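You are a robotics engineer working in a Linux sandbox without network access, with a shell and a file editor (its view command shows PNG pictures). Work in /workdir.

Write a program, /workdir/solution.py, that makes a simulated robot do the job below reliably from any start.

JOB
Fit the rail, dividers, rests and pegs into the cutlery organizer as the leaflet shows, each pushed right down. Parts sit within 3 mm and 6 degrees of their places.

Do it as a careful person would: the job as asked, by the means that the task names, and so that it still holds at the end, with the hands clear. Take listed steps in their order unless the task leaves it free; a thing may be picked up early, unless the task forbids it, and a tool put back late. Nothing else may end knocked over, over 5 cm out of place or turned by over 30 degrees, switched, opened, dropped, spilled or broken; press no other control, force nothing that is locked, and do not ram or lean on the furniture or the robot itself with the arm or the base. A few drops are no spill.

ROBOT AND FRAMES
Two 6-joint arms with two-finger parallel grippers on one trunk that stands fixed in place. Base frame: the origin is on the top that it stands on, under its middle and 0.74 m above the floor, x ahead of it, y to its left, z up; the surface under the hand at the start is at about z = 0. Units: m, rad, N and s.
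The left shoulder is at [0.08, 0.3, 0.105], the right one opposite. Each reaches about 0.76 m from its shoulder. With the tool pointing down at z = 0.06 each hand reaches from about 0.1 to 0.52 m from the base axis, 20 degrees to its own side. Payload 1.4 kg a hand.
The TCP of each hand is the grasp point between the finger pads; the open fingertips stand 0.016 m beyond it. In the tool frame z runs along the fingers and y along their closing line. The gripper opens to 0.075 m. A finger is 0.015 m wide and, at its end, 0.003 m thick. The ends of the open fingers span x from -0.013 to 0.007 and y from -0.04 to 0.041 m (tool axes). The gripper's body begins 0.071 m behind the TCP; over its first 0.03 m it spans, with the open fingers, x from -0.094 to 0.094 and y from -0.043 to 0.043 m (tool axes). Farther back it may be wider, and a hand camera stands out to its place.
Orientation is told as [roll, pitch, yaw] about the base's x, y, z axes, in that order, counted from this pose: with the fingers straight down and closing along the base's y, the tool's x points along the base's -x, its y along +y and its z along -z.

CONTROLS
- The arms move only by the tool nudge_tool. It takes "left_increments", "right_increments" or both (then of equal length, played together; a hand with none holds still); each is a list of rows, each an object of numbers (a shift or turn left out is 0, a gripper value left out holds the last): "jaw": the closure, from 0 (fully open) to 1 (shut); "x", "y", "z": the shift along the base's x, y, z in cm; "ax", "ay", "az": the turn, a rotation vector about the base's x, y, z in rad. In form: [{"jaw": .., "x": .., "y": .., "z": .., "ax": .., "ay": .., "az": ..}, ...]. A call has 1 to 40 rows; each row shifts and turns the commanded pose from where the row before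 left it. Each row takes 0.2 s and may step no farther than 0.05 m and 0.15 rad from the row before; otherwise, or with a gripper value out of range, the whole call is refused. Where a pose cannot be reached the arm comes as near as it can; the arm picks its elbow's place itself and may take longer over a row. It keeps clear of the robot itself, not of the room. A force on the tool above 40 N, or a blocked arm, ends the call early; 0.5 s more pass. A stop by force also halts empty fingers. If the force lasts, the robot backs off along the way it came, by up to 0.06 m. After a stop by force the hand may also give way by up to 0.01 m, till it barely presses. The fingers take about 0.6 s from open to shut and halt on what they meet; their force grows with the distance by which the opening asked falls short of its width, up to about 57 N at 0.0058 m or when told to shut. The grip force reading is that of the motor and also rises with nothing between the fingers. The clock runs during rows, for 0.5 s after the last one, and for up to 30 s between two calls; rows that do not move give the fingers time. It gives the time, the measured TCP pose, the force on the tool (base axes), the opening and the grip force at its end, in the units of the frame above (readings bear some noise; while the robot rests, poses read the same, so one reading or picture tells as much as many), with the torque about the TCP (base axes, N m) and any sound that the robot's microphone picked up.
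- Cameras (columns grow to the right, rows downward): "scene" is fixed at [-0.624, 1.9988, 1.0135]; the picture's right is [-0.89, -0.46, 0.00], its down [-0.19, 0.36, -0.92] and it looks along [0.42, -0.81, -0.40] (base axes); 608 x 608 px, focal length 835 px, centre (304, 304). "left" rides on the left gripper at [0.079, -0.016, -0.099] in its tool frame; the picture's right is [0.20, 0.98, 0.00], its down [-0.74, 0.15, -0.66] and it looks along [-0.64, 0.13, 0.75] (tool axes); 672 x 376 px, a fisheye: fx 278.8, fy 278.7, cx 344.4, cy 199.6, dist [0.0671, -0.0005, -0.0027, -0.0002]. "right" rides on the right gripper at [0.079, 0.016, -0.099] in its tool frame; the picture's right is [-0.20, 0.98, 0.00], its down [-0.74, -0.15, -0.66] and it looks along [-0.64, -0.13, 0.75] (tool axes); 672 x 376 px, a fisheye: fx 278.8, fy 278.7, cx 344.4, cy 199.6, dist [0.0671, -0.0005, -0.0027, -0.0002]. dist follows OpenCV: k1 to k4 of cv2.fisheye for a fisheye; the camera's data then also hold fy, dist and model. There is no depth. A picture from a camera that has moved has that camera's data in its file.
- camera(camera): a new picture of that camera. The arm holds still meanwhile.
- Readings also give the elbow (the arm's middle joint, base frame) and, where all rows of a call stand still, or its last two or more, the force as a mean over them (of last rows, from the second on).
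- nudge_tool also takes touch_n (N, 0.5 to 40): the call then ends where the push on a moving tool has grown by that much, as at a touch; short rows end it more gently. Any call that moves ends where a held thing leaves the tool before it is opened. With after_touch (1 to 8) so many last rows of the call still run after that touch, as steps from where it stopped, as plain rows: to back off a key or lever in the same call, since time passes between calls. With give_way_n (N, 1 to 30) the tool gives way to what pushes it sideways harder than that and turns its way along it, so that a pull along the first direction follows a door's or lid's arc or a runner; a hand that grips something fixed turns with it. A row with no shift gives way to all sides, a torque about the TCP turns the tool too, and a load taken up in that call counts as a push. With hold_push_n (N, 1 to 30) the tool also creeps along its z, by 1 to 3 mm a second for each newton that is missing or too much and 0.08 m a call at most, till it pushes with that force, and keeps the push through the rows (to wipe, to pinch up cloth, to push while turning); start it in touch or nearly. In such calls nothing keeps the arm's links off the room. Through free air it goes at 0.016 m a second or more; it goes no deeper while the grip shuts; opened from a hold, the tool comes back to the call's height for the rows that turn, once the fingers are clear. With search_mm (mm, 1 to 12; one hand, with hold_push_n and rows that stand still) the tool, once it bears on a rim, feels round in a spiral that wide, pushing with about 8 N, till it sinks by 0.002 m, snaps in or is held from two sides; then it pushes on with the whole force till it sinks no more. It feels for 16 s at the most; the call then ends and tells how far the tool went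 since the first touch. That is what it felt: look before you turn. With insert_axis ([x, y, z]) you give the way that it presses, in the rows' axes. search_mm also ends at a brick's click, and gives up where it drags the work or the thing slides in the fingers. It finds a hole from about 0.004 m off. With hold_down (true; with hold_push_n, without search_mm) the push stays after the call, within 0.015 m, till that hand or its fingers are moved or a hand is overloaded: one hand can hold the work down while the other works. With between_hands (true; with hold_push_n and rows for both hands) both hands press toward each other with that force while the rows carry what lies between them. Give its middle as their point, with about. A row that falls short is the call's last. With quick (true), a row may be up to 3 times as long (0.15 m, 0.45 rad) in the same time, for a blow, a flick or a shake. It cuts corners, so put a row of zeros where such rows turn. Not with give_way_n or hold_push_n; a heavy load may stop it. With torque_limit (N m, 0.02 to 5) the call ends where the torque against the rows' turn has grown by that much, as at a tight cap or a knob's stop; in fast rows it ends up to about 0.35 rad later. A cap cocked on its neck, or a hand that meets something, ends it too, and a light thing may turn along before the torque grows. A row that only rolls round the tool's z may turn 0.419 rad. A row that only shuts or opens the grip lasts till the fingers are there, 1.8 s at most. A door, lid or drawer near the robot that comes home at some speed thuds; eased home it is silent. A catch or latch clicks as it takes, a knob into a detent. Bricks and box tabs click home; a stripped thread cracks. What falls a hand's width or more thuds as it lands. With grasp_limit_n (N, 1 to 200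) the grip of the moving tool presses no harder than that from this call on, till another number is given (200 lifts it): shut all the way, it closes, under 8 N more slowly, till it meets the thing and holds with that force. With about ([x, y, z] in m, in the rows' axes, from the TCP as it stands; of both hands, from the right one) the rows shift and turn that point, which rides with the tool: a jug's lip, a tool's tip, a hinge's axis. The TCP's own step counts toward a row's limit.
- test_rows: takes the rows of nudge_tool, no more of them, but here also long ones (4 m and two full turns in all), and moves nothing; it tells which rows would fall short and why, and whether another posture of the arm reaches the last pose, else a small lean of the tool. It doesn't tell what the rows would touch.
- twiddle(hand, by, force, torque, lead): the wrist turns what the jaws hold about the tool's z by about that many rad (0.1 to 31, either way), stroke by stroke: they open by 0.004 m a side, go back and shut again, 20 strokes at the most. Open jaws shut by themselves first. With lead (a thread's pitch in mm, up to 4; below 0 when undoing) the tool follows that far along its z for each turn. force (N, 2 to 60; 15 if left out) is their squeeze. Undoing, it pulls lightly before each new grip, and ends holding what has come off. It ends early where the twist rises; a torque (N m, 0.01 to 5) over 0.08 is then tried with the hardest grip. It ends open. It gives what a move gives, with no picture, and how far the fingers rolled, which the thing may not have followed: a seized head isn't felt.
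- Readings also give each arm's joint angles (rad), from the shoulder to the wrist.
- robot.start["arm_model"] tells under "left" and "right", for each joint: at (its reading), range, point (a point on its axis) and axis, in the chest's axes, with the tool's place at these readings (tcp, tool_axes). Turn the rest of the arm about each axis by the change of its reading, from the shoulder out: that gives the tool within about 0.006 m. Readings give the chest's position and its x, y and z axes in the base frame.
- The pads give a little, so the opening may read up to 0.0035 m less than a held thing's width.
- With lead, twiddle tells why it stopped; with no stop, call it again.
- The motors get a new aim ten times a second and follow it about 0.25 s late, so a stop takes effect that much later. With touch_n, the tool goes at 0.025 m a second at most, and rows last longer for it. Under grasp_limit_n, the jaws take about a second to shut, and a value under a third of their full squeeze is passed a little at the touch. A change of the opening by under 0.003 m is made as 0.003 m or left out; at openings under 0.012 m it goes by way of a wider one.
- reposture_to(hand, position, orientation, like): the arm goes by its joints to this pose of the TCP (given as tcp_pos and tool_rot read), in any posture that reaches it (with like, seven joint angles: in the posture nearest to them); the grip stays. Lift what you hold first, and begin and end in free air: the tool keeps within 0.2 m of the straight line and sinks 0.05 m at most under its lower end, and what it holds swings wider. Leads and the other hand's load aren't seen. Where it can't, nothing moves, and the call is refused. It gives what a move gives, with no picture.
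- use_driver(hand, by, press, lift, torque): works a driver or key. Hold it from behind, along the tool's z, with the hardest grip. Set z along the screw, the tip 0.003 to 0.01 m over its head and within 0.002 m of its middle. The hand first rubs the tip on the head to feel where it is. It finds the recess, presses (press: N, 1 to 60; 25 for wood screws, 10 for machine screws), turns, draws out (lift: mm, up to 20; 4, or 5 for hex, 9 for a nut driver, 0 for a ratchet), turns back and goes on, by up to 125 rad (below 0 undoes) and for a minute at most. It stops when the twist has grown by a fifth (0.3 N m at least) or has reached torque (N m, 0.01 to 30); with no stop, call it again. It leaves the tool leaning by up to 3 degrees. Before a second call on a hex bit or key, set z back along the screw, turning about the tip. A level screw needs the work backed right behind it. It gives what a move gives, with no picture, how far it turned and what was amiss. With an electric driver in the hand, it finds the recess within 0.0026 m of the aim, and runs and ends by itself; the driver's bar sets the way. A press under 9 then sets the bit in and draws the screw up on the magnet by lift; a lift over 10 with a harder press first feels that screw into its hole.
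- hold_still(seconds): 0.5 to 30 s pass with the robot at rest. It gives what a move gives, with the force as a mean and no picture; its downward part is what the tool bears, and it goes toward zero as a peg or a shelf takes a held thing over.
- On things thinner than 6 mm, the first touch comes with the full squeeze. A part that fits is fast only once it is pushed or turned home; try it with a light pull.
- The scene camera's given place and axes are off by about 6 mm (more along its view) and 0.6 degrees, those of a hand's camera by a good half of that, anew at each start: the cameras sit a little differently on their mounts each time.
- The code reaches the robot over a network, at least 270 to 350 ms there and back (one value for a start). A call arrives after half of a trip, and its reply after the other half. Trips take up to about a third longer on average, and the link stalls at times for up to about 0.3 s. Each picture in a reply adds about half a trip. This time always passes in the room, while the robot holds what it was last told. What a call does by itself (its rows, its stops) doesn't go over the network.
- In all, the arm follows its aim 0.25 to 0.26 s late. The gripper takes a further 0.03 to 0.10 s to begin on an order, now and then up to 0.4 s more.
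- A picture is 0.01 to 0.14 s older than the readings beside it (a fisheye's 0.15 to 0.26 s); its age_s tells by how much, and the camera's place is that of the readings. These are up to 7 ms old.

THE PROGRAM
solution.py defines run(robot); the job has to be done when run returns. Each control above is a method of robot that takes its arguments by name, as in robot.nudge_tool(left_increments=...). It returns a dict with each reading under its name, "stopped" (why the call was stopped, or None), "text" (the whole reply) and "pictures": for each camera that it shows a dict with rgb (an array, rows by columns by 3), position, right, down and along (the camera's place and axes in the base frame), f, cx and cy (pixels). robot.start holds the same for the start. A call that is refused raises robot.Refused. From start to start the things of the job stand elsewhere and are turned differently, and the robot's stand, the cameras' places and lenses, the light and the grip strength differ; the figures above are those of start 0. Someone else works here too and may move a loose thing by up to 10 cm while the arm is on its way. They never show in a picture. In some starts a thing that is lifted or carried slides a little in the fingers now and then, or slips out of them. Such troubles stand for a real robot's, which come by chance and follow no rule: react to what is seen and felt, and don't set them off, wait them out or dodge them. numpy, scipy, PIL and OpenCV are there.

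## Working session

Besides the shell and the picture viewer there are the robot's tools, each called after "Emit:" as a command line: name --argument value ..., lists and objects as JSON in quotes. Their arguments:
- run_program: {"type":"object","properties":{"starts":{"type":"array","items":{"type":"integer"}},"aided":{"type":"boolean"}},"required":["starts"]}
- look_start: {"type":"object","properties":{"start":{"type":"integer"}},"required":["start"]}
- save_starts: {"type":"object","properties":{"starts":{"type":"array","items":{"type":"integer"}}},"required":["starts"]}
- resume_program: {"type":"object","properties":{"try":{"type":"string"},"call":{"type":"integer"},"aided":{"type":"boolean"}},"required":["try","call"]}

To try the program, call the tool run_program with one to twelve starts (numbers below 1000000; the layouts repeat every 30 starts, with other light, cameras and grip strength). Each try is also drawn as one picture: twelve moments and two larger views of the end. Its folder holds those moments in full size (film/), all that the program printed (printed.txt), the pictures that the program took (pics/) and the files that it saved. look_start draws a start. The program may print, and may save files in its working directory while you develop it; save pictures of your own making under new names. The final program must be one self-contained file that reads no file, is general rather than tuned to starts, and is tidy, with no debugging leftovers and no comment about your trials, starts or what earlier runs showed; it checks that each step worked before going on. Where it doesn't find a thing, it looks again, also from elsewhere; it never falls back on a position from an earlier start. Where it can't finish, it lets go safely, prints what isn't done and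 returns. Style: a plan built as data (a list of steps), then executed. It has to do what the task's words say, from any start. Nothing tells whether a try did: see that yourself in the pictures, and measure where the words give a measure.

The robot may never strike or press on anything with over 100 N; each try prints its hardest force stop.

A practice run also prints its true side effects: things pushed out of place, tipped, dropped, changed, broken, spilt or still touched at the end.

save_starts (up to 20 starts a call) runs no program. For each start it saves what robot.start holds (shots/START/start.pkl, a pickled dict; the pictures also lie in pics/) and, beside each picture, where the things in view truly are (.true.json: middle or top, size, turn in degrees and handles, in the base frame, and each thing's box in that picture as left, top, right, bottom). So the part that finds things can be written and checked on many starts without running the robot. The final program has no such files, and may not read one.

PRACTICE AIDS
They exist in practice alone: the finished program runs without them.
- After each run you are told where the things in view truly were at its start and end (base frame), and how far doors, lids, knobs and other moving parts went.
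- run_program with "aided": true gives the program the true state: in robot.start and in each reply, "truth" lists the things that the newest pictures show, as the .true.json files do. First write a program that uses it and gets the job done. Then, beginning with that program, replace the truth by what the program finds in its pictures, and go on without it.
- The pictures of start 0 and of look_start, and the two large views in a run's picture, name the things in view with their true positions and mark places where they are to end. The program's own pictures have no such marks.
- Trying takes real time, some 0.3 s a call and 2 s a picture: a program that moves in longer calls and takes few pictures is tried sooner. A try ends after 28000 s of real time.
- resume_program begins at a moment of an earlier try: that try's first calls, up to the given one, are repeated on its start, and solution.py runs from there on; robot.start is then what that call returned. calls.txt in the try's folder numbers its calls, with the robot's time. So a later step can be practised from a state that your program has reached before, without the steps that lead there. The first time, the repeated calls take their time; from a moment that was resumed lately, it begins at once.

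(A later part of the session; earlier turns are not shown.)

```bash
cd /workdir; sed -n '/=== cross/,/^Traceback/p' runs/011_start9/printed.txt | cut -c1-150
```

```text
[27 t96 p12] fit =========== cross rail
[27 t96 p12] pick rail left cost 6.7 at [359.  683.9   6. ] tool [-27.   0.  35.] tilt 0.35
[30 t106 p13]    fit rack 0.72 n900 c3 [-1.5 -0.7  2.7  0.   0.2 -0.5]  
[30 t106 p13]    fit rail 0.70 n240 c1 [0.2 0.  0.2 0.  0.1 0. ]  
[34 t111 p14]    fit rack 0.70 n899 c2 [-0.7  0.9 -0.3  0.   0.   0. ]  
[34 t111 p14]    fit rail 0.64 n124 c1 [-0.2  0.3  0.2  0.1 -0.1  0.1]  
[36 t122 p14] insert organizer [343.3 288.6  15.2]
[37 t122 p15]    fit organizer 0.90 n900 c3 [-1.8 -2.6 -0.6 -0.5  0.3  0. ]  
[37 t122 p15]    fit rail 0.67 n234 c28 [ -1.5   0.1 -24.5   0.3   1.4  -0.1] WIDE 
[37 t122 p15] watch [-1.9  2.8 42.5 -2.1 -0.4 31.1] F[-3.   0.3 -1.7] w4.8
[39 t124 p16]    fit organizer 0.89 n900 c3 [-0.8  0.1  0.1  0.   0.   0. ]  
[39 t124 p16]    fit rail 0.67 n230 c1 [-0.   0.1 -0.4 -0.   0.2 -0. ] WIDE 
[39 t124 p16] watch [ 0.9  0.2 47.8  0.9  1.2 47.7] F[-2.5 -1.9 -1.4] w4.8
[41 t126 p17]    fit organizer 0.87 n900 c11 [-0.1  0.5  0.2  0.1  0.   0. ]  
[41 t126 p17]    fit rail 0.68 n240 c1 [-0.4  0.  -0.7 -0.   0.6 -0. ] WIDE 
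[41 t126 p17] watch [ 0.1 -0.2 49.1  0.   1.  45.4] F[-1.4 -0.2 -1.3] w4.8
[43 t128 p18]    fit organizer 0.88 n900 c3 [-0.   0.3  0.2  0.  -0.   0. ]  
[43 t128 p18]    fit rail 0.60 n154 c2 [ 0.4  0.1  0.3 -0.  -0.4  0. ]  
[43 t128 p18] watch [-0.3  0.4 48.  -0.3 -0.5 48.1] F[-0.4 -0.2 -1.6] w4.8
[44 t135 p18] thread gate 44 shake 1.0 read [ 1.3 -0.3 36.3  1.3 -2.4 37.4] F[1.1 0.2 1. ]
[45 t135 p19]    fit organizer 0.89 n900 c9 [ 0.8 -0.8 -0.1 -0.1 -0.1 -0.1]  
[45 t135 p19]    fit rail 0.62 n163 c1 [ 0.2 -0.   0.2 -0.  -0.2 -0. ]  
[45 t135 p19] watch [ 0.8  0.2 36.2  0.8 -1.4 38.2] F[1.1 0.2 1. ] w4.8
[47 t138 p20]    fit organizer 0.91 n900 c5 [-0.9  1.4 -0.2  0.1  0.1  0.1]  
[47 t138 p20]    fit rail 0.65 n154 c1 [-0.1  0.  -0.1 -0.  -0.   0. ]  
[47 t138 p20] watch [ 0.4 -0.1 -2.6  0.4 -0.1 -0.2] F[3.5 1.2 7.8] w4.8
[51 t144 p21]    fit organizer 0.86 n900 c3 [ 0.4 -0.8  0.6  0.1  0.  -0.1]  
[51 t144 p21]    fit rail 0.76 n253 c1 [ 0.3 -0.2  0.1  0.   0.1 -0. ]  
[51 t144 p21] put final [ 0.3 -0.   0.4  0.3 -0.3 -0.3]
[51 t144 p21] fit =========== long divider 1
[51 t144 p21] pick long divider left cost 6.2 at [306.2 565.9   5.9] tool [-29.1   0.   35. ] tilt 0.20
[53 t149 p22]    fit rack 0.71 n900 c3 [-2.   0.3 -0.5 -0.2  0.1  0.3]  
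[53 t149 p22]    fit long divider 0.68 n223 c0 [ 0.   0.  -0.1 -0.  -0.   0. ]  
[57 t155 p23]    fit rack 0.73 n900 c2 [ 0.6 -0.8 -0.   0.   0.1 -0. ]  
[57 t155 p23]    fit long divider 0.81 n81 c4 [ 0.2 -0.  -1.1 -0.1 -0.3 -0.1]  
[59 t161 p23] insert organizer [291.3 415.9  15.2]
[60 t161 p24]    fit organizer 0.84 n900 c1 [-1.5 -0.  -0.6 -0.   0.2  0. ]  
[60 t161 p24]    fit long divider 0.79 n81 c1 [ 0.   0.1 -0.  -0.  -0.1  0. ]  
[60 t161 p24] watch [ 1.1 -3.3 61.2  1.1 -3.  60.6] F[1.2 1.6 0.8] w5.1
[62 t163 p25]    fit organizer 0.84 n900 c9 [-1.2 -0.1 -0.1  0.   0.1  0.2]  
[62 t163 p25]    fit long divider 0.79 n82 c1 [-0.   0.1 -0.2 -0.   0.   0. ]  
[62 t163 p25] watch [-0.5 -2.2 48.6 -0.5 -1.3 48.1] F[2.1 0.1 0.6] w5.1
[64 t165 p26]    fit organizer 0.84 n900 c5 [-0.  -0.5 -0.1 -0.1 -0.   0. ]  
[64 t165 p26]    fit long divider 0.85 n82 c2 [-0.   0.2 -0.3 -0.   0.1  0. ]  
[64 t165 p26] watch [-1.  -0.1 48.3 -1.  -0.3 47.6] F[-0.2 -1.2 -0.3] w5.1
[66 t167 p27]    fit organizer 0.84 n900 c1 [ 1.1  0.1  0.1 -0.  -0.1 -0.1] WIDE 
[66 t167 p27]    fit long divider 0.82 n82 c1 [-0.   0.1 -0.2 -0.   0.  -0. ]  
[66 t167 p27] watch [-0.   0.6 47.9 -0.   0.3 47.8] F[ 0.2 -0.1 -1.3] w5.1
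[67 t174 p27] thread gate 44 shake 1.0 read [ 0.7  0.1 37.   0.7  1.  38. ] F[-0.2  0.2  0.5]
[68 t174 p28]    fit organizer 0.84 n900 c1 [-0.1  0.3  0.3  0.  -0.   0. ]  
[68 t174 p28]    fit long divider 0.81 n82 c1 [-0.   0.1 -0.2 -0.   0.  -0. ]  
[68 t174 p28] watch [ 0.5  0.  36.8  0.5  0.9 37.5] F[-0.2  0.2  0.5] w5.1
[69 t181 p28] thread gate 22 shake 1.0 read [-0.2  0.  13.9 -0.2 -0.2 13. ] F[0.8 1.  0.8]
[70 t181 p29]    fit organizer 0.86 n900 c1 [ 0.2 -0.4 -0.2 -0.  -0.1  0. ]  
[70 t181 p29]    fit long divider 0.89 n82 c1 [-0.  -0.  -0.1 -0.   0.  -0. ]  
[70 t181 p29] watch [ 0.1  0.2 14.   0.1 -0.1 13.2] F[0.8 1.  0.8] w5.1
[72 t184 p30]    fit organizer 0.85 n900 c4 [ 0.2 -0.8 -0.5 -0.1 -0.1 -0.1]  
[72 t184 p30]    fit long divider 0.78 n82 c0 [-0.  -0.  -0.1 -0.   0.  -0. ]  
[72 t184 p30] watch [-0.2  0.6 -2.4 -0.2  1.  -1.9] F[-0.1 -0.3 11.3] w5.1
[75 t189 p31]    fit organizer 0.84 n900 c2 [-0.8  0.7  0.1  0.   0.1  0.1]  
[75 t189 p31]    fit long divider 0.80 n193 c3 [-0.   0.7 -5.3 -0.6 -1.1 -0.1] WIDE 
[75 t189 p31] put final [ 0.   0.9 -7.7 -0.   0.5 -2.9]
[75 t189 p31] fit =========== long divider 2
[75 t189 p31] pick long divider left cost 6.2 at [305.9 604.3   6. ] tool [-29.1   0.   35. ] tilt 0.20
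[77 t192 p32]    fit rack 0.67 n900 c1 [-0.  -0.2 -0.7 -0.1 -0.1 -0. ]  
[77 t192 p32]    fit long divider 0.55 n179 c3 [ 0.  -0.3 -0.2  0.1 -0.  -0.2]  
[80 t196 p33]    fit rack 0.64 n900 c1 [ 0.1  0.2  0.4 -0.1 -0.  -0.1]  
[80 t196 p33]    fit long divider 0.75 n80 c2 [ 0.2 -0.1 -0.8 -0.1 -0.3 -0.1]  
[82 t203 p33] insert organizer [285.4 356.8  15.2]
[83 t203 p34]    fit organizer 0.75 n899 c1 [-1.  -0.1 -0.2 -0.1  0.1  0.1]  
[83 t203 p34]    fit long divider 0.83 n81 c6 [ 0.1  0.3 -0.3 -0.1 -0.2 -0. ]  
[83 t203 p34] watch [-0.2 -1.7 61.4 -0.2 -2.9 62.4] F[1.4 0.8 0.9] w5.1
[85 t205 p35]    fit organizer 0.75 n900 c2 [-0.6  0.3 -0.1 -0.   0.1  0.1]  
[85 t205 p35]    fit long divider 0.85 n81 c3 [ 0.   0.1 -0.1 -0.1 -0.  -0. ]  
[85 t205 p35] watch [-0.6  0.  47.4 -0.6  0.1 47.4] F[-0.6  1.8  1.3] w5.1
[86 t212 p35] thread gate 44 shake 1.0 read [-0.1  0.4 35.3 -0.1  0.9 35.5] F[-0.4 -0.8  0.6]
[87 t212 p36]    fit organizer 0.72 n900 c5 [-0.8  0.2 -0.   0.  -0.   0.2]  
[87 t212 p36]    fit long divider 0.80 n81 c3 [ 0.   0.1 -0.  -0.  -0.  -0.1]  
[87 t212 p36] watch [-0.   0.1 35.3 -0.  -0.2 35.6] F[-0.4 -0.8  0.6] w5.1
[88 t219 p36] thread gate 22 shake 1.0 read [ 0.9  0.  15.5  0.9 -0.5 15.1] F[-0.3  0.6  1.3]
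[89 t219 p37]    fit organizer 0.73 n900 c3 [ 0.7  0.1  0.4  0.  -0.1 -0. ]  
[89 t219 p37]    fit long divider 0.83 n81 c1 [-0.   0.1 -0.1 -0.   0.  -0. ]  
[89 t219 p37] watch [ 0.8  0.7 15.3  0.8  0.2 14.6] F[-0.3  0.6  1.3] w5.1
[91 t221 p38]    fit organizer 0.73 n900 c8 [-0.1 -0.8 -0.9 -0.2 -0.1  0.1]  
[91 t221 p38]    fit long divider 0.79 n81 c1 [-0.   0.1 -0.1 -0.   0.  -0. ]  
[91 t221 p38] watch [ 1.4  1.  -3.5  1.4  0.9 -0.9] F[ 2.4 -1.1 16.6] w5.1
[94 t226 p39]    fit organizer 0.71 n900 c6 [-0.4  1.   0.6  0.2  0.1 -0.2]  
[94 t226 p39]    fit long divider 0.77 n197 c3 [-0.   0.9 -5.8 -0.7 -1.  -0.1] WIDE 
[94 t226 p39] put final [ 0.   1.1 -8.  -0.   0.6 -3.6]
[94 t226 p39] fit =========== long divider 3
[94 t226 p39] pick long divider left cost 6.3 at [305.7 644.5   6. ] tool [-29.1   0.   35. ] tilt 0.20
[96 t230 p40]    fit rack 0.65 n849 c1 [ 0.  -0.5 -1.  -0.1 -0.1 -0.1]  
[96 t230 p40]    fit long divider 0.47 n186 c0 [ 0.   0.1 -0.  -0.  -0.   0.1]  
[100 t236 p41]    fit rack 0.71 n817 c1 [ 0.1  0.5  0.6 -0.   0.   0. ]  
[100 t236 p41]    fit long divider 0.74 n79 c1 [-0.1 -0.2 -0.5 -0.   0.1 -0.2]  
[102 t243 p41] insert organizer [280.6 299.2  15.2]
[103 t243 p42]    fit organizer 0.65 n899 c1 [-0.8  0.6 -0.   0.   0.   0.3]  
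[103 t243 p42]    fit long divider 0.77 n80 c2 [ 0.1  0.1  0.1 -0.  -0.1 -0. ]  
[103 t243 p42] watch [-0.9 -1.8 59.6 -0.9 -4.  59.5] F[2.  0.  0.4] w5.4
[105 t245 p43]    fit organizer 0.64 n900 c2 [-0.5  0.4  0.2  0.   0.   0. ]  
[105 t245 p43]    fit long divider 0.77 n80 c1 [ 0.   0.1  0.  -0.  -0.1  0. ]  
[105 t245 p43] watch [-0.7 -0.4 48.2 -0.7 -0.3 49.1] F[ 0.6 -0.3  0.1] w5.4
[106 t252 p43] thread gate 44 shake 1.0 read [ 0.3  0.5 35.6  0.3 -0.6 35.1] F[1.9 0.5 0.4]
[107 t252 p44]    fit organizer 0.65 n900 c6 [ 0.7 -0.1  0.4  0.   0.  -0.2]  
[107 t252 p44]    fit long divider 0.76 n80 c1 [-0.   0.1 -0.1 -0.   0.   0. ]  
[107 t252 p44] watch [ 0.3  0.8 35.2  0.3  0.6 34.5] F[1.9 0.5 0.4] w5.4
[108 t259 p44] thread gate 22 shake 1.0 read [ 1.4  0.6 13.5  1.4  2.7 13. ] F[-0.4 -0.5  0.9]
[109 t259 p45]    fit organizer 0.64 n900 c8 [-1.1  0.2  0.   0.   0.   0.3]  
[109 t259 p45]    fit long divider 0.79 n100 c2 [-0.1 -0.  -0.5 -0.3  0.2  0. ] WIDE 
[109 t259 p45] watch [ 1.2  0.  13.5  1.2  0.9 12.1] F[-0.4 -0.5  0.9] w5.4
[111 t262 p46]    fit organizer 0.64 n900 c11 [ 1.2 -0.5 -0.7 -0.1 -0.  -0.2]  
[111 t262 p46]    fit long divider 0.77 n81 c1 [ 0.   0.1 -0.1 -0.  -0.   0. ]  
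[111 t262 p46] watch [ 0.  -0.2 -2.7  0.   0.  -1.7] F[ 0.9  0.3 14.3] w5.4
[114 t266 p47]    fit organizer 0.65 n900 c3 [-0.   0.6  0.9  0.1  0.  -0.1]  
[114 t266 p47]    fit long divider 0.81 n200 c4 [-0.   0.6 -6.7 -0.6 -1.4 -0.1] WIDE 
[114 t266 p47] put final [ 0.1  0.9 -9.8 -0.   0.3 -3.7]
[114 t266 p47] fit =========== short divider 1
[114 t266 p47] pick short divider left cost 6.9 at [388.1   6.4   5.9] tool [ 0.  0. 35.] tilt 0.20
[116 t270 p48]    fit board 0.55 n900 c6 [ 7.8  8.6  4.2 -0.6 -0.   0.7]  
[116 t270 p48]    fit short divider 0.66 n189 c5 [ 0.3 -0.2  0.1 -0.3  0.1  0.1]  
[118 t273 p49]    fit board 0.58 n900 c2 [ 0.1 -0.1  0.3 -0.1 -0.1  0. ]  
[118 t273 p49]    fit short divider 0.65 n210 c1 [ 0.1 -0.  -0.1 -0.1  0.1  0. ]  
[121 t277 p50]    fit board 0.52 n899 c2 [ 0.5  0.7 -0.   0.1 -0.1  0. ]  
[121 t277 p50]    fit short divider 0.67 n106 c8 [ 1.   0.3 -0.8  0.6 -0.3  0.3]  
[123 t283 p50] insert organizer [360.6 223.5  15. ]
[124 t283 p51]    fit organizer 0.64 n900 c16 [-1.2 -1.   3.1 -0.9  0.3  0.3]  
[124 t283 p51]    fit short divider 0.66 n107 c4 [-0.2  0.   0.2 -0.1  0.  -0. ]  
[124 t283 p51] watch [ 0.3 -2.3 57.7  0.3 -2.1 58.5] F[ 3.3 -0.1  0.9] w5.1
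[126 t285 p52]    fit organizer 0.64 n900 c7 [-0.4 -0.7  0.4 -0.2  0.1  0.1]  
[126 t285 p52]    fit short divider 0.67 n106 c1 [-0.1  0.   0.1 -0.1 -0.  -0. ]  
[126 t285 p52] watch [-0.3  0.2 48.3 -0.3 -0.2 48.9] F[-1.5 -0.7 -0.1] w5.1
[127 t292 p52] thread gate 44 shake 1.0 read [ 0.3  0.2 35.   0.3  0.2 34.7] F[ 1.4 -1.4  1.2]
[128 t292 p53]    fit organizer 0.63 n900 c5 [-0.4 -0.6  0.3 -0.1  0.1  0.1]  
[128 t292 p53]    fit short divider 0.81 n109 c2 [ 0.3 -0.   1.2 -0.  -1.6 -0.1] WIDE 
[128 t292 p53] watch [ 1.1 -0.2 34.9  1.  -0.3 36.8] F[ 1.4 -1.4  1.2] w5.1
[129 t299 p53] thread gate 22 shake 1.0 read [-0.4 -0.5 18.8 -0.4 -0.8 18.9] F[ 1.9 -0.8 16.5]
[130 t299 p54]    fit organizer 0.62 n900 c10 [-0.2 -1.1 -0.5 -0.1  0.   0. ]  
[130 t299 p54]    fit short divider 0.87 n94 c0 [-0.1 -0.  -0.1  0.   0.1  0. ]  
[130 t299 p54] watch [ 0.5 -0.7 19.5  0.5 -1.1 19.5] F[ 1.9 -0.8 16.5] w5.1
[132 t301 p55]    fit organizer 0.64 n900 c8 [-0.4  0.4  1.5 -0.2  0.1  0.1]  
[132 t301 p55]    fit short divider 0.80 n109 c0 [-0.  -0.   0.2  0.  -0.1  0. ]  
[132 t301 p55] watch [ 1.5 -0.2 42.3  1.5 -0.4 42.2] F[ 0.9 -0.5 -1.6] w5.1
[134 t303 p56]    fit organizer 0.66 n900 c3 [ 0.2  0.3  0.1 -0.  -0.1  0.1]  
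[134 t303 p56]    fit short divider 0.76 n107 c0 [-0.  -0.   0.1  0.  -0.  -0. ]  
[134 t303 p56] watch [-0.5  0.4 48.6 -0.5  0.2 49. ] F[ 1.9 -0.7  0.3] w5.1
[135 t312 p56] thread gate 44 shake 1.8 read [ 0.9 -0.1 36.   0.9  0.1 35.7] F[-0.1  0.2  1.5]
[136 t312 p57]    fit organizer 0.65 n900 c2 [-0.4 -0.3  0.1 -0.1  0.1  0. ]  
[136 t312 p57]    fit short divider 0.83 n108 c0 [-0.  -0.   0.1  0.  -0.  -0. ]  
[136 t312 p57] watch [ 1.1 -0.4 36.   1.1 -0.3 35.9] F[-0.1  0.2  1.5] w5.1
[137 t320 p57] thread gate 22 shake 1.8 read [ 0.4 -0.6 14.9  0.4 -0.9 15. ] F[ 1.2 -0.3  0.9]
[138 t320 p58]    fit organizer 0.62 n900 c9 [-0.3 -1.5  0.2 -0.   0.1 -0. ]  
[138 t320 p58]    fit short divider 0.85 n85 c0 [-0. -0. -0.  0.  0. -0.]  
[138 t320 p58] watch [ 1.9 -0.8 14.8  1.9 -1.2 14.9] F[ 1.2 -0.3  0.9] w5.1
[140 t323 p59]    fit organizer 0.62 n900 c10 [-0.3 -1.5 -0.2 -0.1 -0.   0. ]  
[140 t323 p59]    fit short divider 0.86 n73 c0 [-0.  -0.   0.1  0.   0.   0. ]  
[140 t323 p59] watch [ 3.2 -1.3 -0.6  3.2 -1.3 -0.1] F[ 1.1 -0.8 15. ] w5.1
[143 t327 p60]    fit organizer 0.59 n900 c10 [ 0.4  1.2  1.4  0.  -0.   0. ]  
[143 t327 p60]    fit short divider 0.78 n146 c9 [ 2.2 -1.2 -6.6 -1.   1.7  0.2] WIDE 
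[143 t327 p60] put final [ 2.2 -1.3 -5.6  2.2 -1.  -7.8]
[143 t327 p60] fit =========== short divider 2
[143 t327 p60] pick short divider left cost 7.3 at [389.5 -59.9   6.1] tool [ 0.  0. 35.] tilt 0.35
[145 t331 p61]    fit board 0.56 n900 c2 [ 0.8 -0.6  0.3 -0.3 -0.   0.2]  
[145 t331 p61]    fit short divider 0.70 n216 c1 [ 0.  -0.1 -0.  -0.2  0.   0. ]  
[149 t337 p62]    fit board 0.53 n803 c5 [ 0.6  0.2 -0.5 -0.1 -0.5  0. ]  
[149 t337 p62]    fit short divider 0.56 n71 c6 [ 0.6  0.4 -0.6  0.7  0.   0.1]  
[151 t343 p62] insert organizer [355.1 162.9  14.8]
[152 t343 p63]    fit organizer 0.68 n900 c17 [-0.6 -2.7  3.9 -0.6 -0.1  0.3]  
[152 t343 p63]    fit short divider 0.67 n101 c6 [ 0.7 -0.2 -0.  -0.2 -0.5 -0.2]  
[152 t343 p63] watch [ 2.9  0.9 53.3  2.9  0.9 54.9] F[ 1.3 -1.1  1.4] w5.1
[154 t345 p64]    fit organizer 0.64 n900 c2 [ 0.3 -0.1 -0.1 -0.  -0.  -0. ]  
[154 t345 p64]    fit short divider 0.73 n101 c1 [ 0.9 -0.1  2.1  0.  -2.3 -0.1] WIDE 
[154 t345 p64] watch [ 1.  -0.2 49.   0.9 -0.5 52.1] F[-2.2  0.4 -1.2] w5.1
[156 t348 p65]    fit organizer 0.66 n900 c2 [-0.4 -0.4  0.3 -0.1  0.  -0. ]  
[156 t348 p65]    fit short divider 0.75 n100 c1 [-0.1 -0.1  0.1 -0.  -0.  -0.1]  
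[156 t348 p65] watch [ 2.   0.2 46.7  2.   0.  47.4] F[-2.2  1.9 -1.7] w5.1
[158 t350 p66]    fit organizer 0.65 n900 c9 [ 0.4 -0.5 -0.3 -0.1 -0.  -0. ]  
[158 t350 p66]    fit short divider 0.73 n100 c0 [ 0.  -0.1  0.  -0.  -0.  -0.1]  
[158 t350 p66] watch [ 0.7 -0.2 47.2  0.7 -0.4 47.4] F[-2.5  0.6 -1.2] w5.1
[160 t352 p67]    fit organizer 0.64 n900 c2 [ 0.1  0.   0.2  0.  -0.  -0. ]  
[160 t352 p67]    fit short divider 0.74 n100 c0 [ 0. -0. -0. -0.  0. -0.]  
[160 t352 p67] watch [ 0.2  0.1 46.8  0.2 -0.2 46.9] F[ 1.  -0.1  0.5] w5.1
[161 t359 p67] thread gate 44 shake 1.0 read [-0.1 -0.4 36.  -0.1 -0.1 35.6] F[-0.6  0.3  1.3]
[162 t359 p68]    fit organizer 0.63 n900 c2 [-0.4 -0.1  0.4 -0.   0.1 -0.1]  
[162 t359 p68]    fit short divider 0.77 n102 c0 [ 0.1 -0.  -0.  -0.  -0.  -0. ]  
[162 t359 p68] watch [ 0.1 -0.7 35.7  0.1 -0.4 35.4] F[-0.6  0.3  1.3] w5.1
[163 t366 p68] thread gate 22 shake 1.0 read [-1.2 -0.  17.9 -1.2 -0.2 17.4] F[ 0.2 -0.5 14.8]
[164 t366 p69]    fit organizer 0.61 n900 c3 [-0.8 -1.9 -0.1 -0.2 -0.1 -0.2] WIDE 
[164 t366 p69]    fit short divider 0.81 n84 c0 [ 0. -0. -0. -0.  0. -0.]  
[164 t366 p69] watch [ 1.1 -0.7 18.   1.1 -0.5 17.7] F[ 0.2 -0.5 14.8] w5.1
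[165 t368 p69] STOP/SOUND stopped in row 5 (left hand): the force on the tool passed its limit at 51 N (the readings are from after the stop); the com
[165 t368 p69] TROUBLE in insert the left arm was stopped: stopped in row 5 (left hand): the force on the tool passed its limit at 51 N (the readings 
[165 t368 p69] TROUBLE in fit the left arm was stopped: stopped in row 5 (left hand): the force on the tool passed its limit at 51 N (the readings are
Traceback (most recent call last):
```

```bash
cd /workdir; wc -l src/*.py dev/*.py; cat src/a_head.py src/b_shapes.py
```

```text
   131 src/a_head.py
   177 src/b_shapes.py
   221 src/c_vision.py
    74 src/d_belief.py
   153 src/e_hand.py
   117 src/f_room.py
   314 src/g_bench.py
   155 src/h_plan.py
   208 src/i_job.py
    35 dev/cal1.py
    58 dev/cal2.py
     6 dev/cal3.py
    48 dev/edge.py
    79 dev/ex_base.py
    16 dev/f1.py
     9 dev/fing1.py
    19 dev/fing2.py
    58 dev/geo1.py
    45 dev/geo2.py
    32 dev/geo3.py
    23 dev/geo4.py
    13 dev/geo5.py
    27 dev/geo6.py
    43 dev/geo7.py
    26 dev/geo8.py
    27 dev/geo9.py
    40 dev/kin0.py
    14 dev/layouts.py
    64 dev/lib.py
    13 dev/mont.py
    52 dev/p1.py
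    18 dev/show.py
    16 dev/t1.py
    17 dev/t2.py
    73 dev/trace.py
    39 dev/view.py
    26 dev/x1.py
    27 dev/x2.py
    24 dev/x3.py
    15 dev/x4.py
    70 dev/x_common.py
  2622 total
"""Assemble the cutlery organizer: rail, dividers, rests and pegs, in the leaflet's order.

The arm's readings are some millimetres and degrees off, so every part is placed by
sight: the hand camera fits solid models of the things to their edges, and those fits
also calibrate the arms as the work goes on. Lengths are in metres, angles in radians.
"""
import collections
import contextlib
import functools
import itertools
import math

import cv2
import numpy as np

MM = 1e-3
DEG = math.pi / 180
HANDS = ("left", "right")
UP = np.array([0.0, 0.0, 1.0])


class Trouble(Exception):
    """Something didn't go as it should; the text says what."""


class Lost(Trouble):
    """A thing isn't where it was thought to be."""

    def __init__(self, thing):
        super().__init__(f"the {thing.name} isn't where it was")
        self.thing = thing


# ---------------------------------------------------------------- poses

def rotation(vector):
    return cv2.Rodrigues(np.asarray(vector, float))[0]


def rotvec(matrix):
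    axis = np.array([matrix[2, 1] - matrix[1, 2], matrix[0, 2] - matrix[2, 0], matrix[1, 0] - matrix[0, 1]]) / 2
    sine, cosine = np.linalg.norm(axis), (np.trace(matrix[:3, :3]) - 1) / 2
    if cosine < -0.99:
        return cv2.Rodrigues(np.array(matrix[:3, :3]))[0].ravel()
    return axis if sine < 1e-9 else axis * math.atan2(sine, cosine) / sine


def pose(position=(0, 0, 0), turn=(0, 0, 0)):
    result = np.eye(4)
    result[:3, :3] = rotation(turn) if np.ndim(turn) == 1 else turn
    result[:3, 3] = position
    return result


def shift(x=0.0, y=0.0, z=0.0):
    return pose((x, y, z))


def turn(x=0.0, y=0.0, z=0.0):
    return pose(turn=(x, y, z))


def flat(x, y, yaw, z=0.0):
    return pose((x, y, z), (0, 0, yaw))


def yaw_of(frame):
    return math.atan2(frame[1, 0], frame[0, 0])


def inverse(frame):
    return np.linalg.inv(frame)


def carry(frame, points):
    """The points as the frame holds them; a stack of frames gives a stack of point sets."""
    origin = frame[:3, 3] if frame.ndim == 2 else frame[..., None, :3, 3]
    return np.asarray(points) @ frame[..., :3, :3].swapaxes(-1, -2) + origin


def twist(frame):
    """A small pose as six numbers: rotation vector, then shift."""
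    return np.concatenate([rotvec(frame), frame[:3, 3]])


def untwist(numbers):
    return pose(numbers[3:], numbers[:3])


def skew(vector):
    x, y, z = vector
    return np.array([[0, -z, y], [z, 0, -x], [-y, x, 0]])


def adjoint(frame):
    result = np.zeros((6, 6))
    result[:3, :3] = result[3:, 3:] = frame[:3, :3]
    result[3:, :3] = skew(frame[:3, 3]) @ frame[:3, :3]
    return result


def spread(degrees, millimetres, axes=np.eye(4)):
    """Covariance of a twist whose turns and shifts along these axes have the given deviations."""
    root = adjoint(axes) * np.concatenate([np.broadcast_to(degrees, 3) * DEG, np.broadcast_to(millimetres, 3) * MM])
    return root @ root.T


def level(frame):
    """The base's axes as seen from the frame."""
    return pose(turn=frame[:3, :3].T)


def unit(vectors):
    return vectors / np.maximum(np.linalg.norm(vectors, axis=-1, keepdims=True), 1e-12)


def norm(vector):
    return float(np.linalg.norm(vector))


def wrap(angle):
    return (angle + math.pi) % (2 * math.pi) - math.pi



def along(corners, spacing):
    """Evenly spaced points on a line through the corners; the first three numbers of each are its place."""
    corners = np.array(corners, float)
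    marks = np.cumsum(np.linalg.norm(np.diff(corners[:, :3], axis=0, prepend=corners[:1, :3]), axis=1))
    stops = np.linspace(0, marks[-1], math.ceil(marks[-1] / spacing) + 1)
    return np.stack([np.interp(stops, marks, column) for column in corners.T], 1)

# ---------------------------------------------------------------- shapes

class Shape:
    """A solid of boxes, upright rods and drilled holes, given in mm in its own frame.

    A box is (x0, x1, y0, y1, z0, z1), a rod (x, y, radius, z0, z1), a hole (x, y, radius, z).
    `tone` names the picture channel in which the solid stands out. A part that is carried has
    `balls` (x, y, z, radius) that outline it, and looks the same at each of `turns` turns about z.
    """

    def __init__(self, boxes=(), rods=(), holes=(), tone="wood", balls=(), turns=1):
        self.boxes = np.array(boxes, float).reshape(-1, 3, 2) * MM
        self.rods = np.array(rods, float).reshape(-1, 5) * MM
        self.holes = np.array(holes, float).reshape(-1, 4) * MM
        self.balls = np.array(balls, float).reshape(-1, 4) * MM
        self.tone, self.turns = tone, np.array([turn(z=2 * math.pi * k / turns) for k in range(turns)])
        staves = [[(x - r * a, x + r * a), (y - r * b, y + r * b), (z0, z1)]
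                  for x, y, r, z0, z1 in self.rods for a, b in ((0.92, 0.38), (0.7, 0.7), (0.38, 0.92))]
        self.solids = np.concatenate([self.boxes, np.reshape(staves, (-1, 3, 2))])
        self.low, self.high = self.solids[:, :, 0].min(0), self.solids[:, :, 1].max(0)
        self.corners = np.array(list(itertools.product(*zip(self.low, self.high))))
        self.edges = self._box_edges()

    def contains(self, points):
        inside = (points[:, None] > self.solids[:, :, 0]) & (points[:, None] < self.solids[:, :, 1])
        return inside.all(2).any(1)

    def _box_edges(self):
        """Points on the outer edges: place, direction, the two faces' normals and the spacing."""
        axes, found = np.eye(3), [np.zeros((0, 13))]
        for box, axis, ends in itertools.product(self.boxes, range(3), itertools.product((0, 1), repeat=2)):
            length = box[axis, 1] - box[axis, 0]
            count = max(1, round(length / (1.5 * MM)))
            across = [k for k in range(3) if k != axis]
            points = np.zeros((count, 3))
            points[:, axis] = box[axis, 0] + (np.arange(count) + 0.5) * length / count
            points[:, across] = box[across, ends]
            first, second = (axes[k] * (2 * end - 1) for k, end in zip(across, ends))
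            for way in (first + second, first - second, second - first):
                points = points[~self.contains(points + 0.2 * MM * way)]
            tail = np.concatenate([axes[axis], first, second, [length / count]])
            found.append(np.hstack([points, np.tile(tail, (len(points), 1))]))
        return np.vstack(found)

    def outline(self, eye, up):
        """Edge points that face `eye`: place, step along the edge, and the way to its brighter side."""
        edges = [self.edges]
        angles = np.arange(32) * math.pi / 16
        ring = np.stack([np.cos(angles), np.sin(angles), 0 * angles], 1)
        tangent = np.cross(UP, ring)
        for x, y, radius, z0, z1 in self.rods:
            for z, end in ((z0, -1), (z1, 1)):
                edges.append(np.hstack([(x, y, z) + radius * ring, tangent, ring,
                                        np.tile([0, 0, end, radius * math.pi / 16], (32, 1))]))
        places, ways, first, second, steps = np.split(np.vstack(edges), [3, 6, 9, 12], axis=1)
        sight = unit(eye - places)
        facing = np.stack([(sight * first).sum(1), (sight * second).sum(1)], 1)
        faces_up = np.stack([first @ up, second @ up], 1) > 0.7
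        seen = facing > 0.03
        lit = seen & faces_up if self.tone == "wood" else seen & ~seen[:, ::-1]
        bright = -(lit[:, :1] * second + lit[:, 1:] * first)
        keep = seen.any(1) & ((places @ up > self.lowest(up) + 1 * MM) | (self.tone != "wood"))
        parts = [(places[keep], (ways * steps)[keep], bright[keep])]
        for x, y, radius, z0, z1 in self.rods:
            offset = eye[:2] - (x, y)
            if norm(offset) > 1.5 * radius:
                heights = np.arange(z0 + MM, z1, 1.5 * MM)
                for side in (-1, 1):
                    angle = math.atan2(offset[1], offset[0]) + side * math.acos(radius / norm(offset))
                    out = np.tile([math.cos(angle), math.sin(angle), 0], (len(heights), 1))
                    parts.append(((x, y, 0) + radius * out + heights[:, None] * UP, 0 * out + 1.5 * MM * UP, -out))
        for x, y, radius, z in self.holes:
            parts.append(((x, y, z) + radius * ring, tangent * radius * math.pi / 6, ring))
        return [np.vstack(column) for column in zip(*parts)]

    def lowest(self, up):
        return np.minimum(self.low * up, self.high * up).sum()

    def hides(self, points, eye):
        """Which of the points this solid hides from the eye."""
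        hidden = crosses(points, eye, np.stack([self.low, self.high], 1)[None])
        hidden[hidden] = crosses(points[hidden], eye, self.solids)
        return hidden

    def distance(self, points, limit):
        """How far the points are from this solid; a rough figure where that is over the limit."""
        result = np.linalg.norm(points - np.clip(points, self.low, self.high), axis=-1)
        near = result < limit
        close = points[near][:, None]
        outside = close - np.clip(close, self.solids[:, :, 0], self.solids[:, :, 1])
        result[near] = np.sqrt(np.einsum("nbk,nbk->nb", outside, outside).min(1))
        return result


class Fingertips:
    """The outline of the two open fingers, as the hand's camera sees it, in the tool frame."""

    tone = "dark"

    def __init__(self, corners, opening):
        corners = np.array(corners, float) * MM + (0, opening / 2, 0)
        places = np.concatenate([np.linspace(a, b, 20, endpoint=False) + (b - a) / 40 for a, b in zip(corners, corners[1:])])
        steps = np.repeat(np.diff(corners, axis=0) / 20, 20, axis=0)
        inward = unit(corners[[0, -1]].mean(0) - places)
        self.parts = [np.vstack([part, part * (1, -1, 1)]) for part in (places, steps, inward)]

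    def outline(self, eye, up):
        return self.parts

    def hides(self, points, eye):
        return np.zeros(len(points), bool)


def crosses(points, eye, boxes):
    """Whether the line from each point to the eye passes through one of the boxes."""
    sight = eye - points
    sight = 1 / np.where(abs(sight) < 1e-9, 1e-9, sight)
    enter, leave = np.zeros((len(points), len(boxes))), 1.0
    for k in range(3):
        a = (boxes[:, k, 0] + 0.25 * MM - points[:, k, None]) * sight[:, k, None]
        b = (boxes[:, k, 1] - 0.25 * MM - points[:, k, None]) * sight[:, k, None]
        enter, leave = np.maximum(enter, np.minimum(a, b)), np.minimum(leave, np.maximum(a, b))
    return (enter < leave).any(1)


def between(start, end, gaps, width=7.2):
    """The stretches that remain of start..end when gaps are cut at these places."""
    marks = [start] + [gap + side * width / 2 for gap in gaps for side in (-1, 1)] + [end]
    return list(zip(marks[::2], marks[1::2]))


def plate(length, notches, open_upward):
    """A plate along x, 6 mm thick and 44 mm high, with its origin in the middle of its lower edge."""
    whole, cut = ((0, 22), (22, 44)) if open_upward else ((22, 44), (0, 22))
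    end = length / 2
    return Shape([(-end, end, -3, 3, *whole)] + [(*piece, -3, 3, *cut) for piece in between(-end, end, notches)],
                 balls=along([(3 - end, 0, 41, 3), (3 - end, 0, 3, 3), (end - 3, 0, 3, 3), (end - 3, 0, 41, 3)], 7))


# The tray's frame is that of the leaflet's view from above: x to the right, y toward the rail.
FLOOR, RIM, RAIL_Y = 15.2, 59.0, 62.0
SLOTS = (-122.0, -64.0, -6.0, 56.0, 118.0)
GRID = {(row, column): (22.5 + 44 * column, 35.5 - 44 * row) for row in range(4) for column in range(4)}
REST_HOLES = ((-152.5, 10.0), (-93.0, 10.0), (-35.0, 10.0))
TRAY = Shape(
    [(-191, 191, -131, 131, 0, FLOOR), (-191, 191, 125.2, 131, 0, RIM), (-191, 191, -131, -125.2, 0, RIM),
     (-191, -185.5, -131, 131, 0, RIM), (185.5, 191, -131, 131, 0, RIM)]
    + [(*piece, 120.2, 125.2, 0, RIM) for piece in between(-185.5, 185.5, SLOTS)]
    + [(*piece, -125.2, -120.2, 0, RIM) for piece in between(-185.5, 185.5, SLOTS[:3])]
    + [(*wall, *piece, 0, RIM) for wall in ((-185.5, -180.3), (180.3, 185.5))
       for piece in between(-125.2, 125.2, [RAIL_Y])],
    holes=[(x, y, 4.1, FLOOR) for x, y in (*GRID.values(), *REST_HOLES)])

# The rack that holds the long plates, and the board with the holder of the short ones.
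RACK_SLOTS = (-60, -20, 20, 60)
RACK = Shape([(-90, 90, -80, 80, 0, 6)]
             + [(*bar, *piece, 0, 20) for bar in ((-90, -70), (70, 90)) for piece in between(-80, 80, RACK_SLOTS)])
BOARD_TOP = 16
BOARD_HOLES = ((-105, 60), (-105, 0), (-105, -60))
BOARD = Shape([(-130, 35, -90, 90, 0, BOARD_TOP), (40, 130, -90, 90, 0, 6)]
              + [(75, 115, *piece, 0, 20) for piece in between(-90, 90, (-35, 35))],
              holes=[(x, y, 4.1, BOARD_TOP) for x, y in BOARD_HOLES])

# Pegs and rests have their origin where the pin leaves the body.
PIN = 10
RAIL = plate(368, SLOTS, True)
LONG_DIVIDER = plate(248, [RAIL_Y], False)
SHORT_DIVIDER = plate(73, [-25.5], False)
PIN_BALL = (0, 0, 3 - PIN, 3)
PEG = Shape(rods=[(0, 0, 8.9, 0, 65)], tone="walnut", turns=24,
            balls=[PIN_BALL] + [(0, 0, z, 9) for z in range(4, 62, 8)])
REST = Shape([(-22.8, 22.8, -8.9, 8.9, 0, 19.7)] + [(x - 2.9, x + 2.9, -8.9, 8.9, 0, 29.8) for x in (-19.9, 0, 19.9)],
             tone="walnut", turns=2,
             balls=[PIN_BALL] + [(x, y, z, 3) for x in (-20, -10, 0, 10, 20) for y in (-6, 6) for z in (3, 27)])
FINGERTIPS = Fingertips([(7, 10.8, -20), (7, 7.3, -11.6), (6.6, 2.8, 15.8), (6.6, 0, 15.8), (-4.4, 0, 15.8),
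                         (-18.5, 0.45, 2), (-30.6, 0.45, -16)], 75.1 * MM)
```

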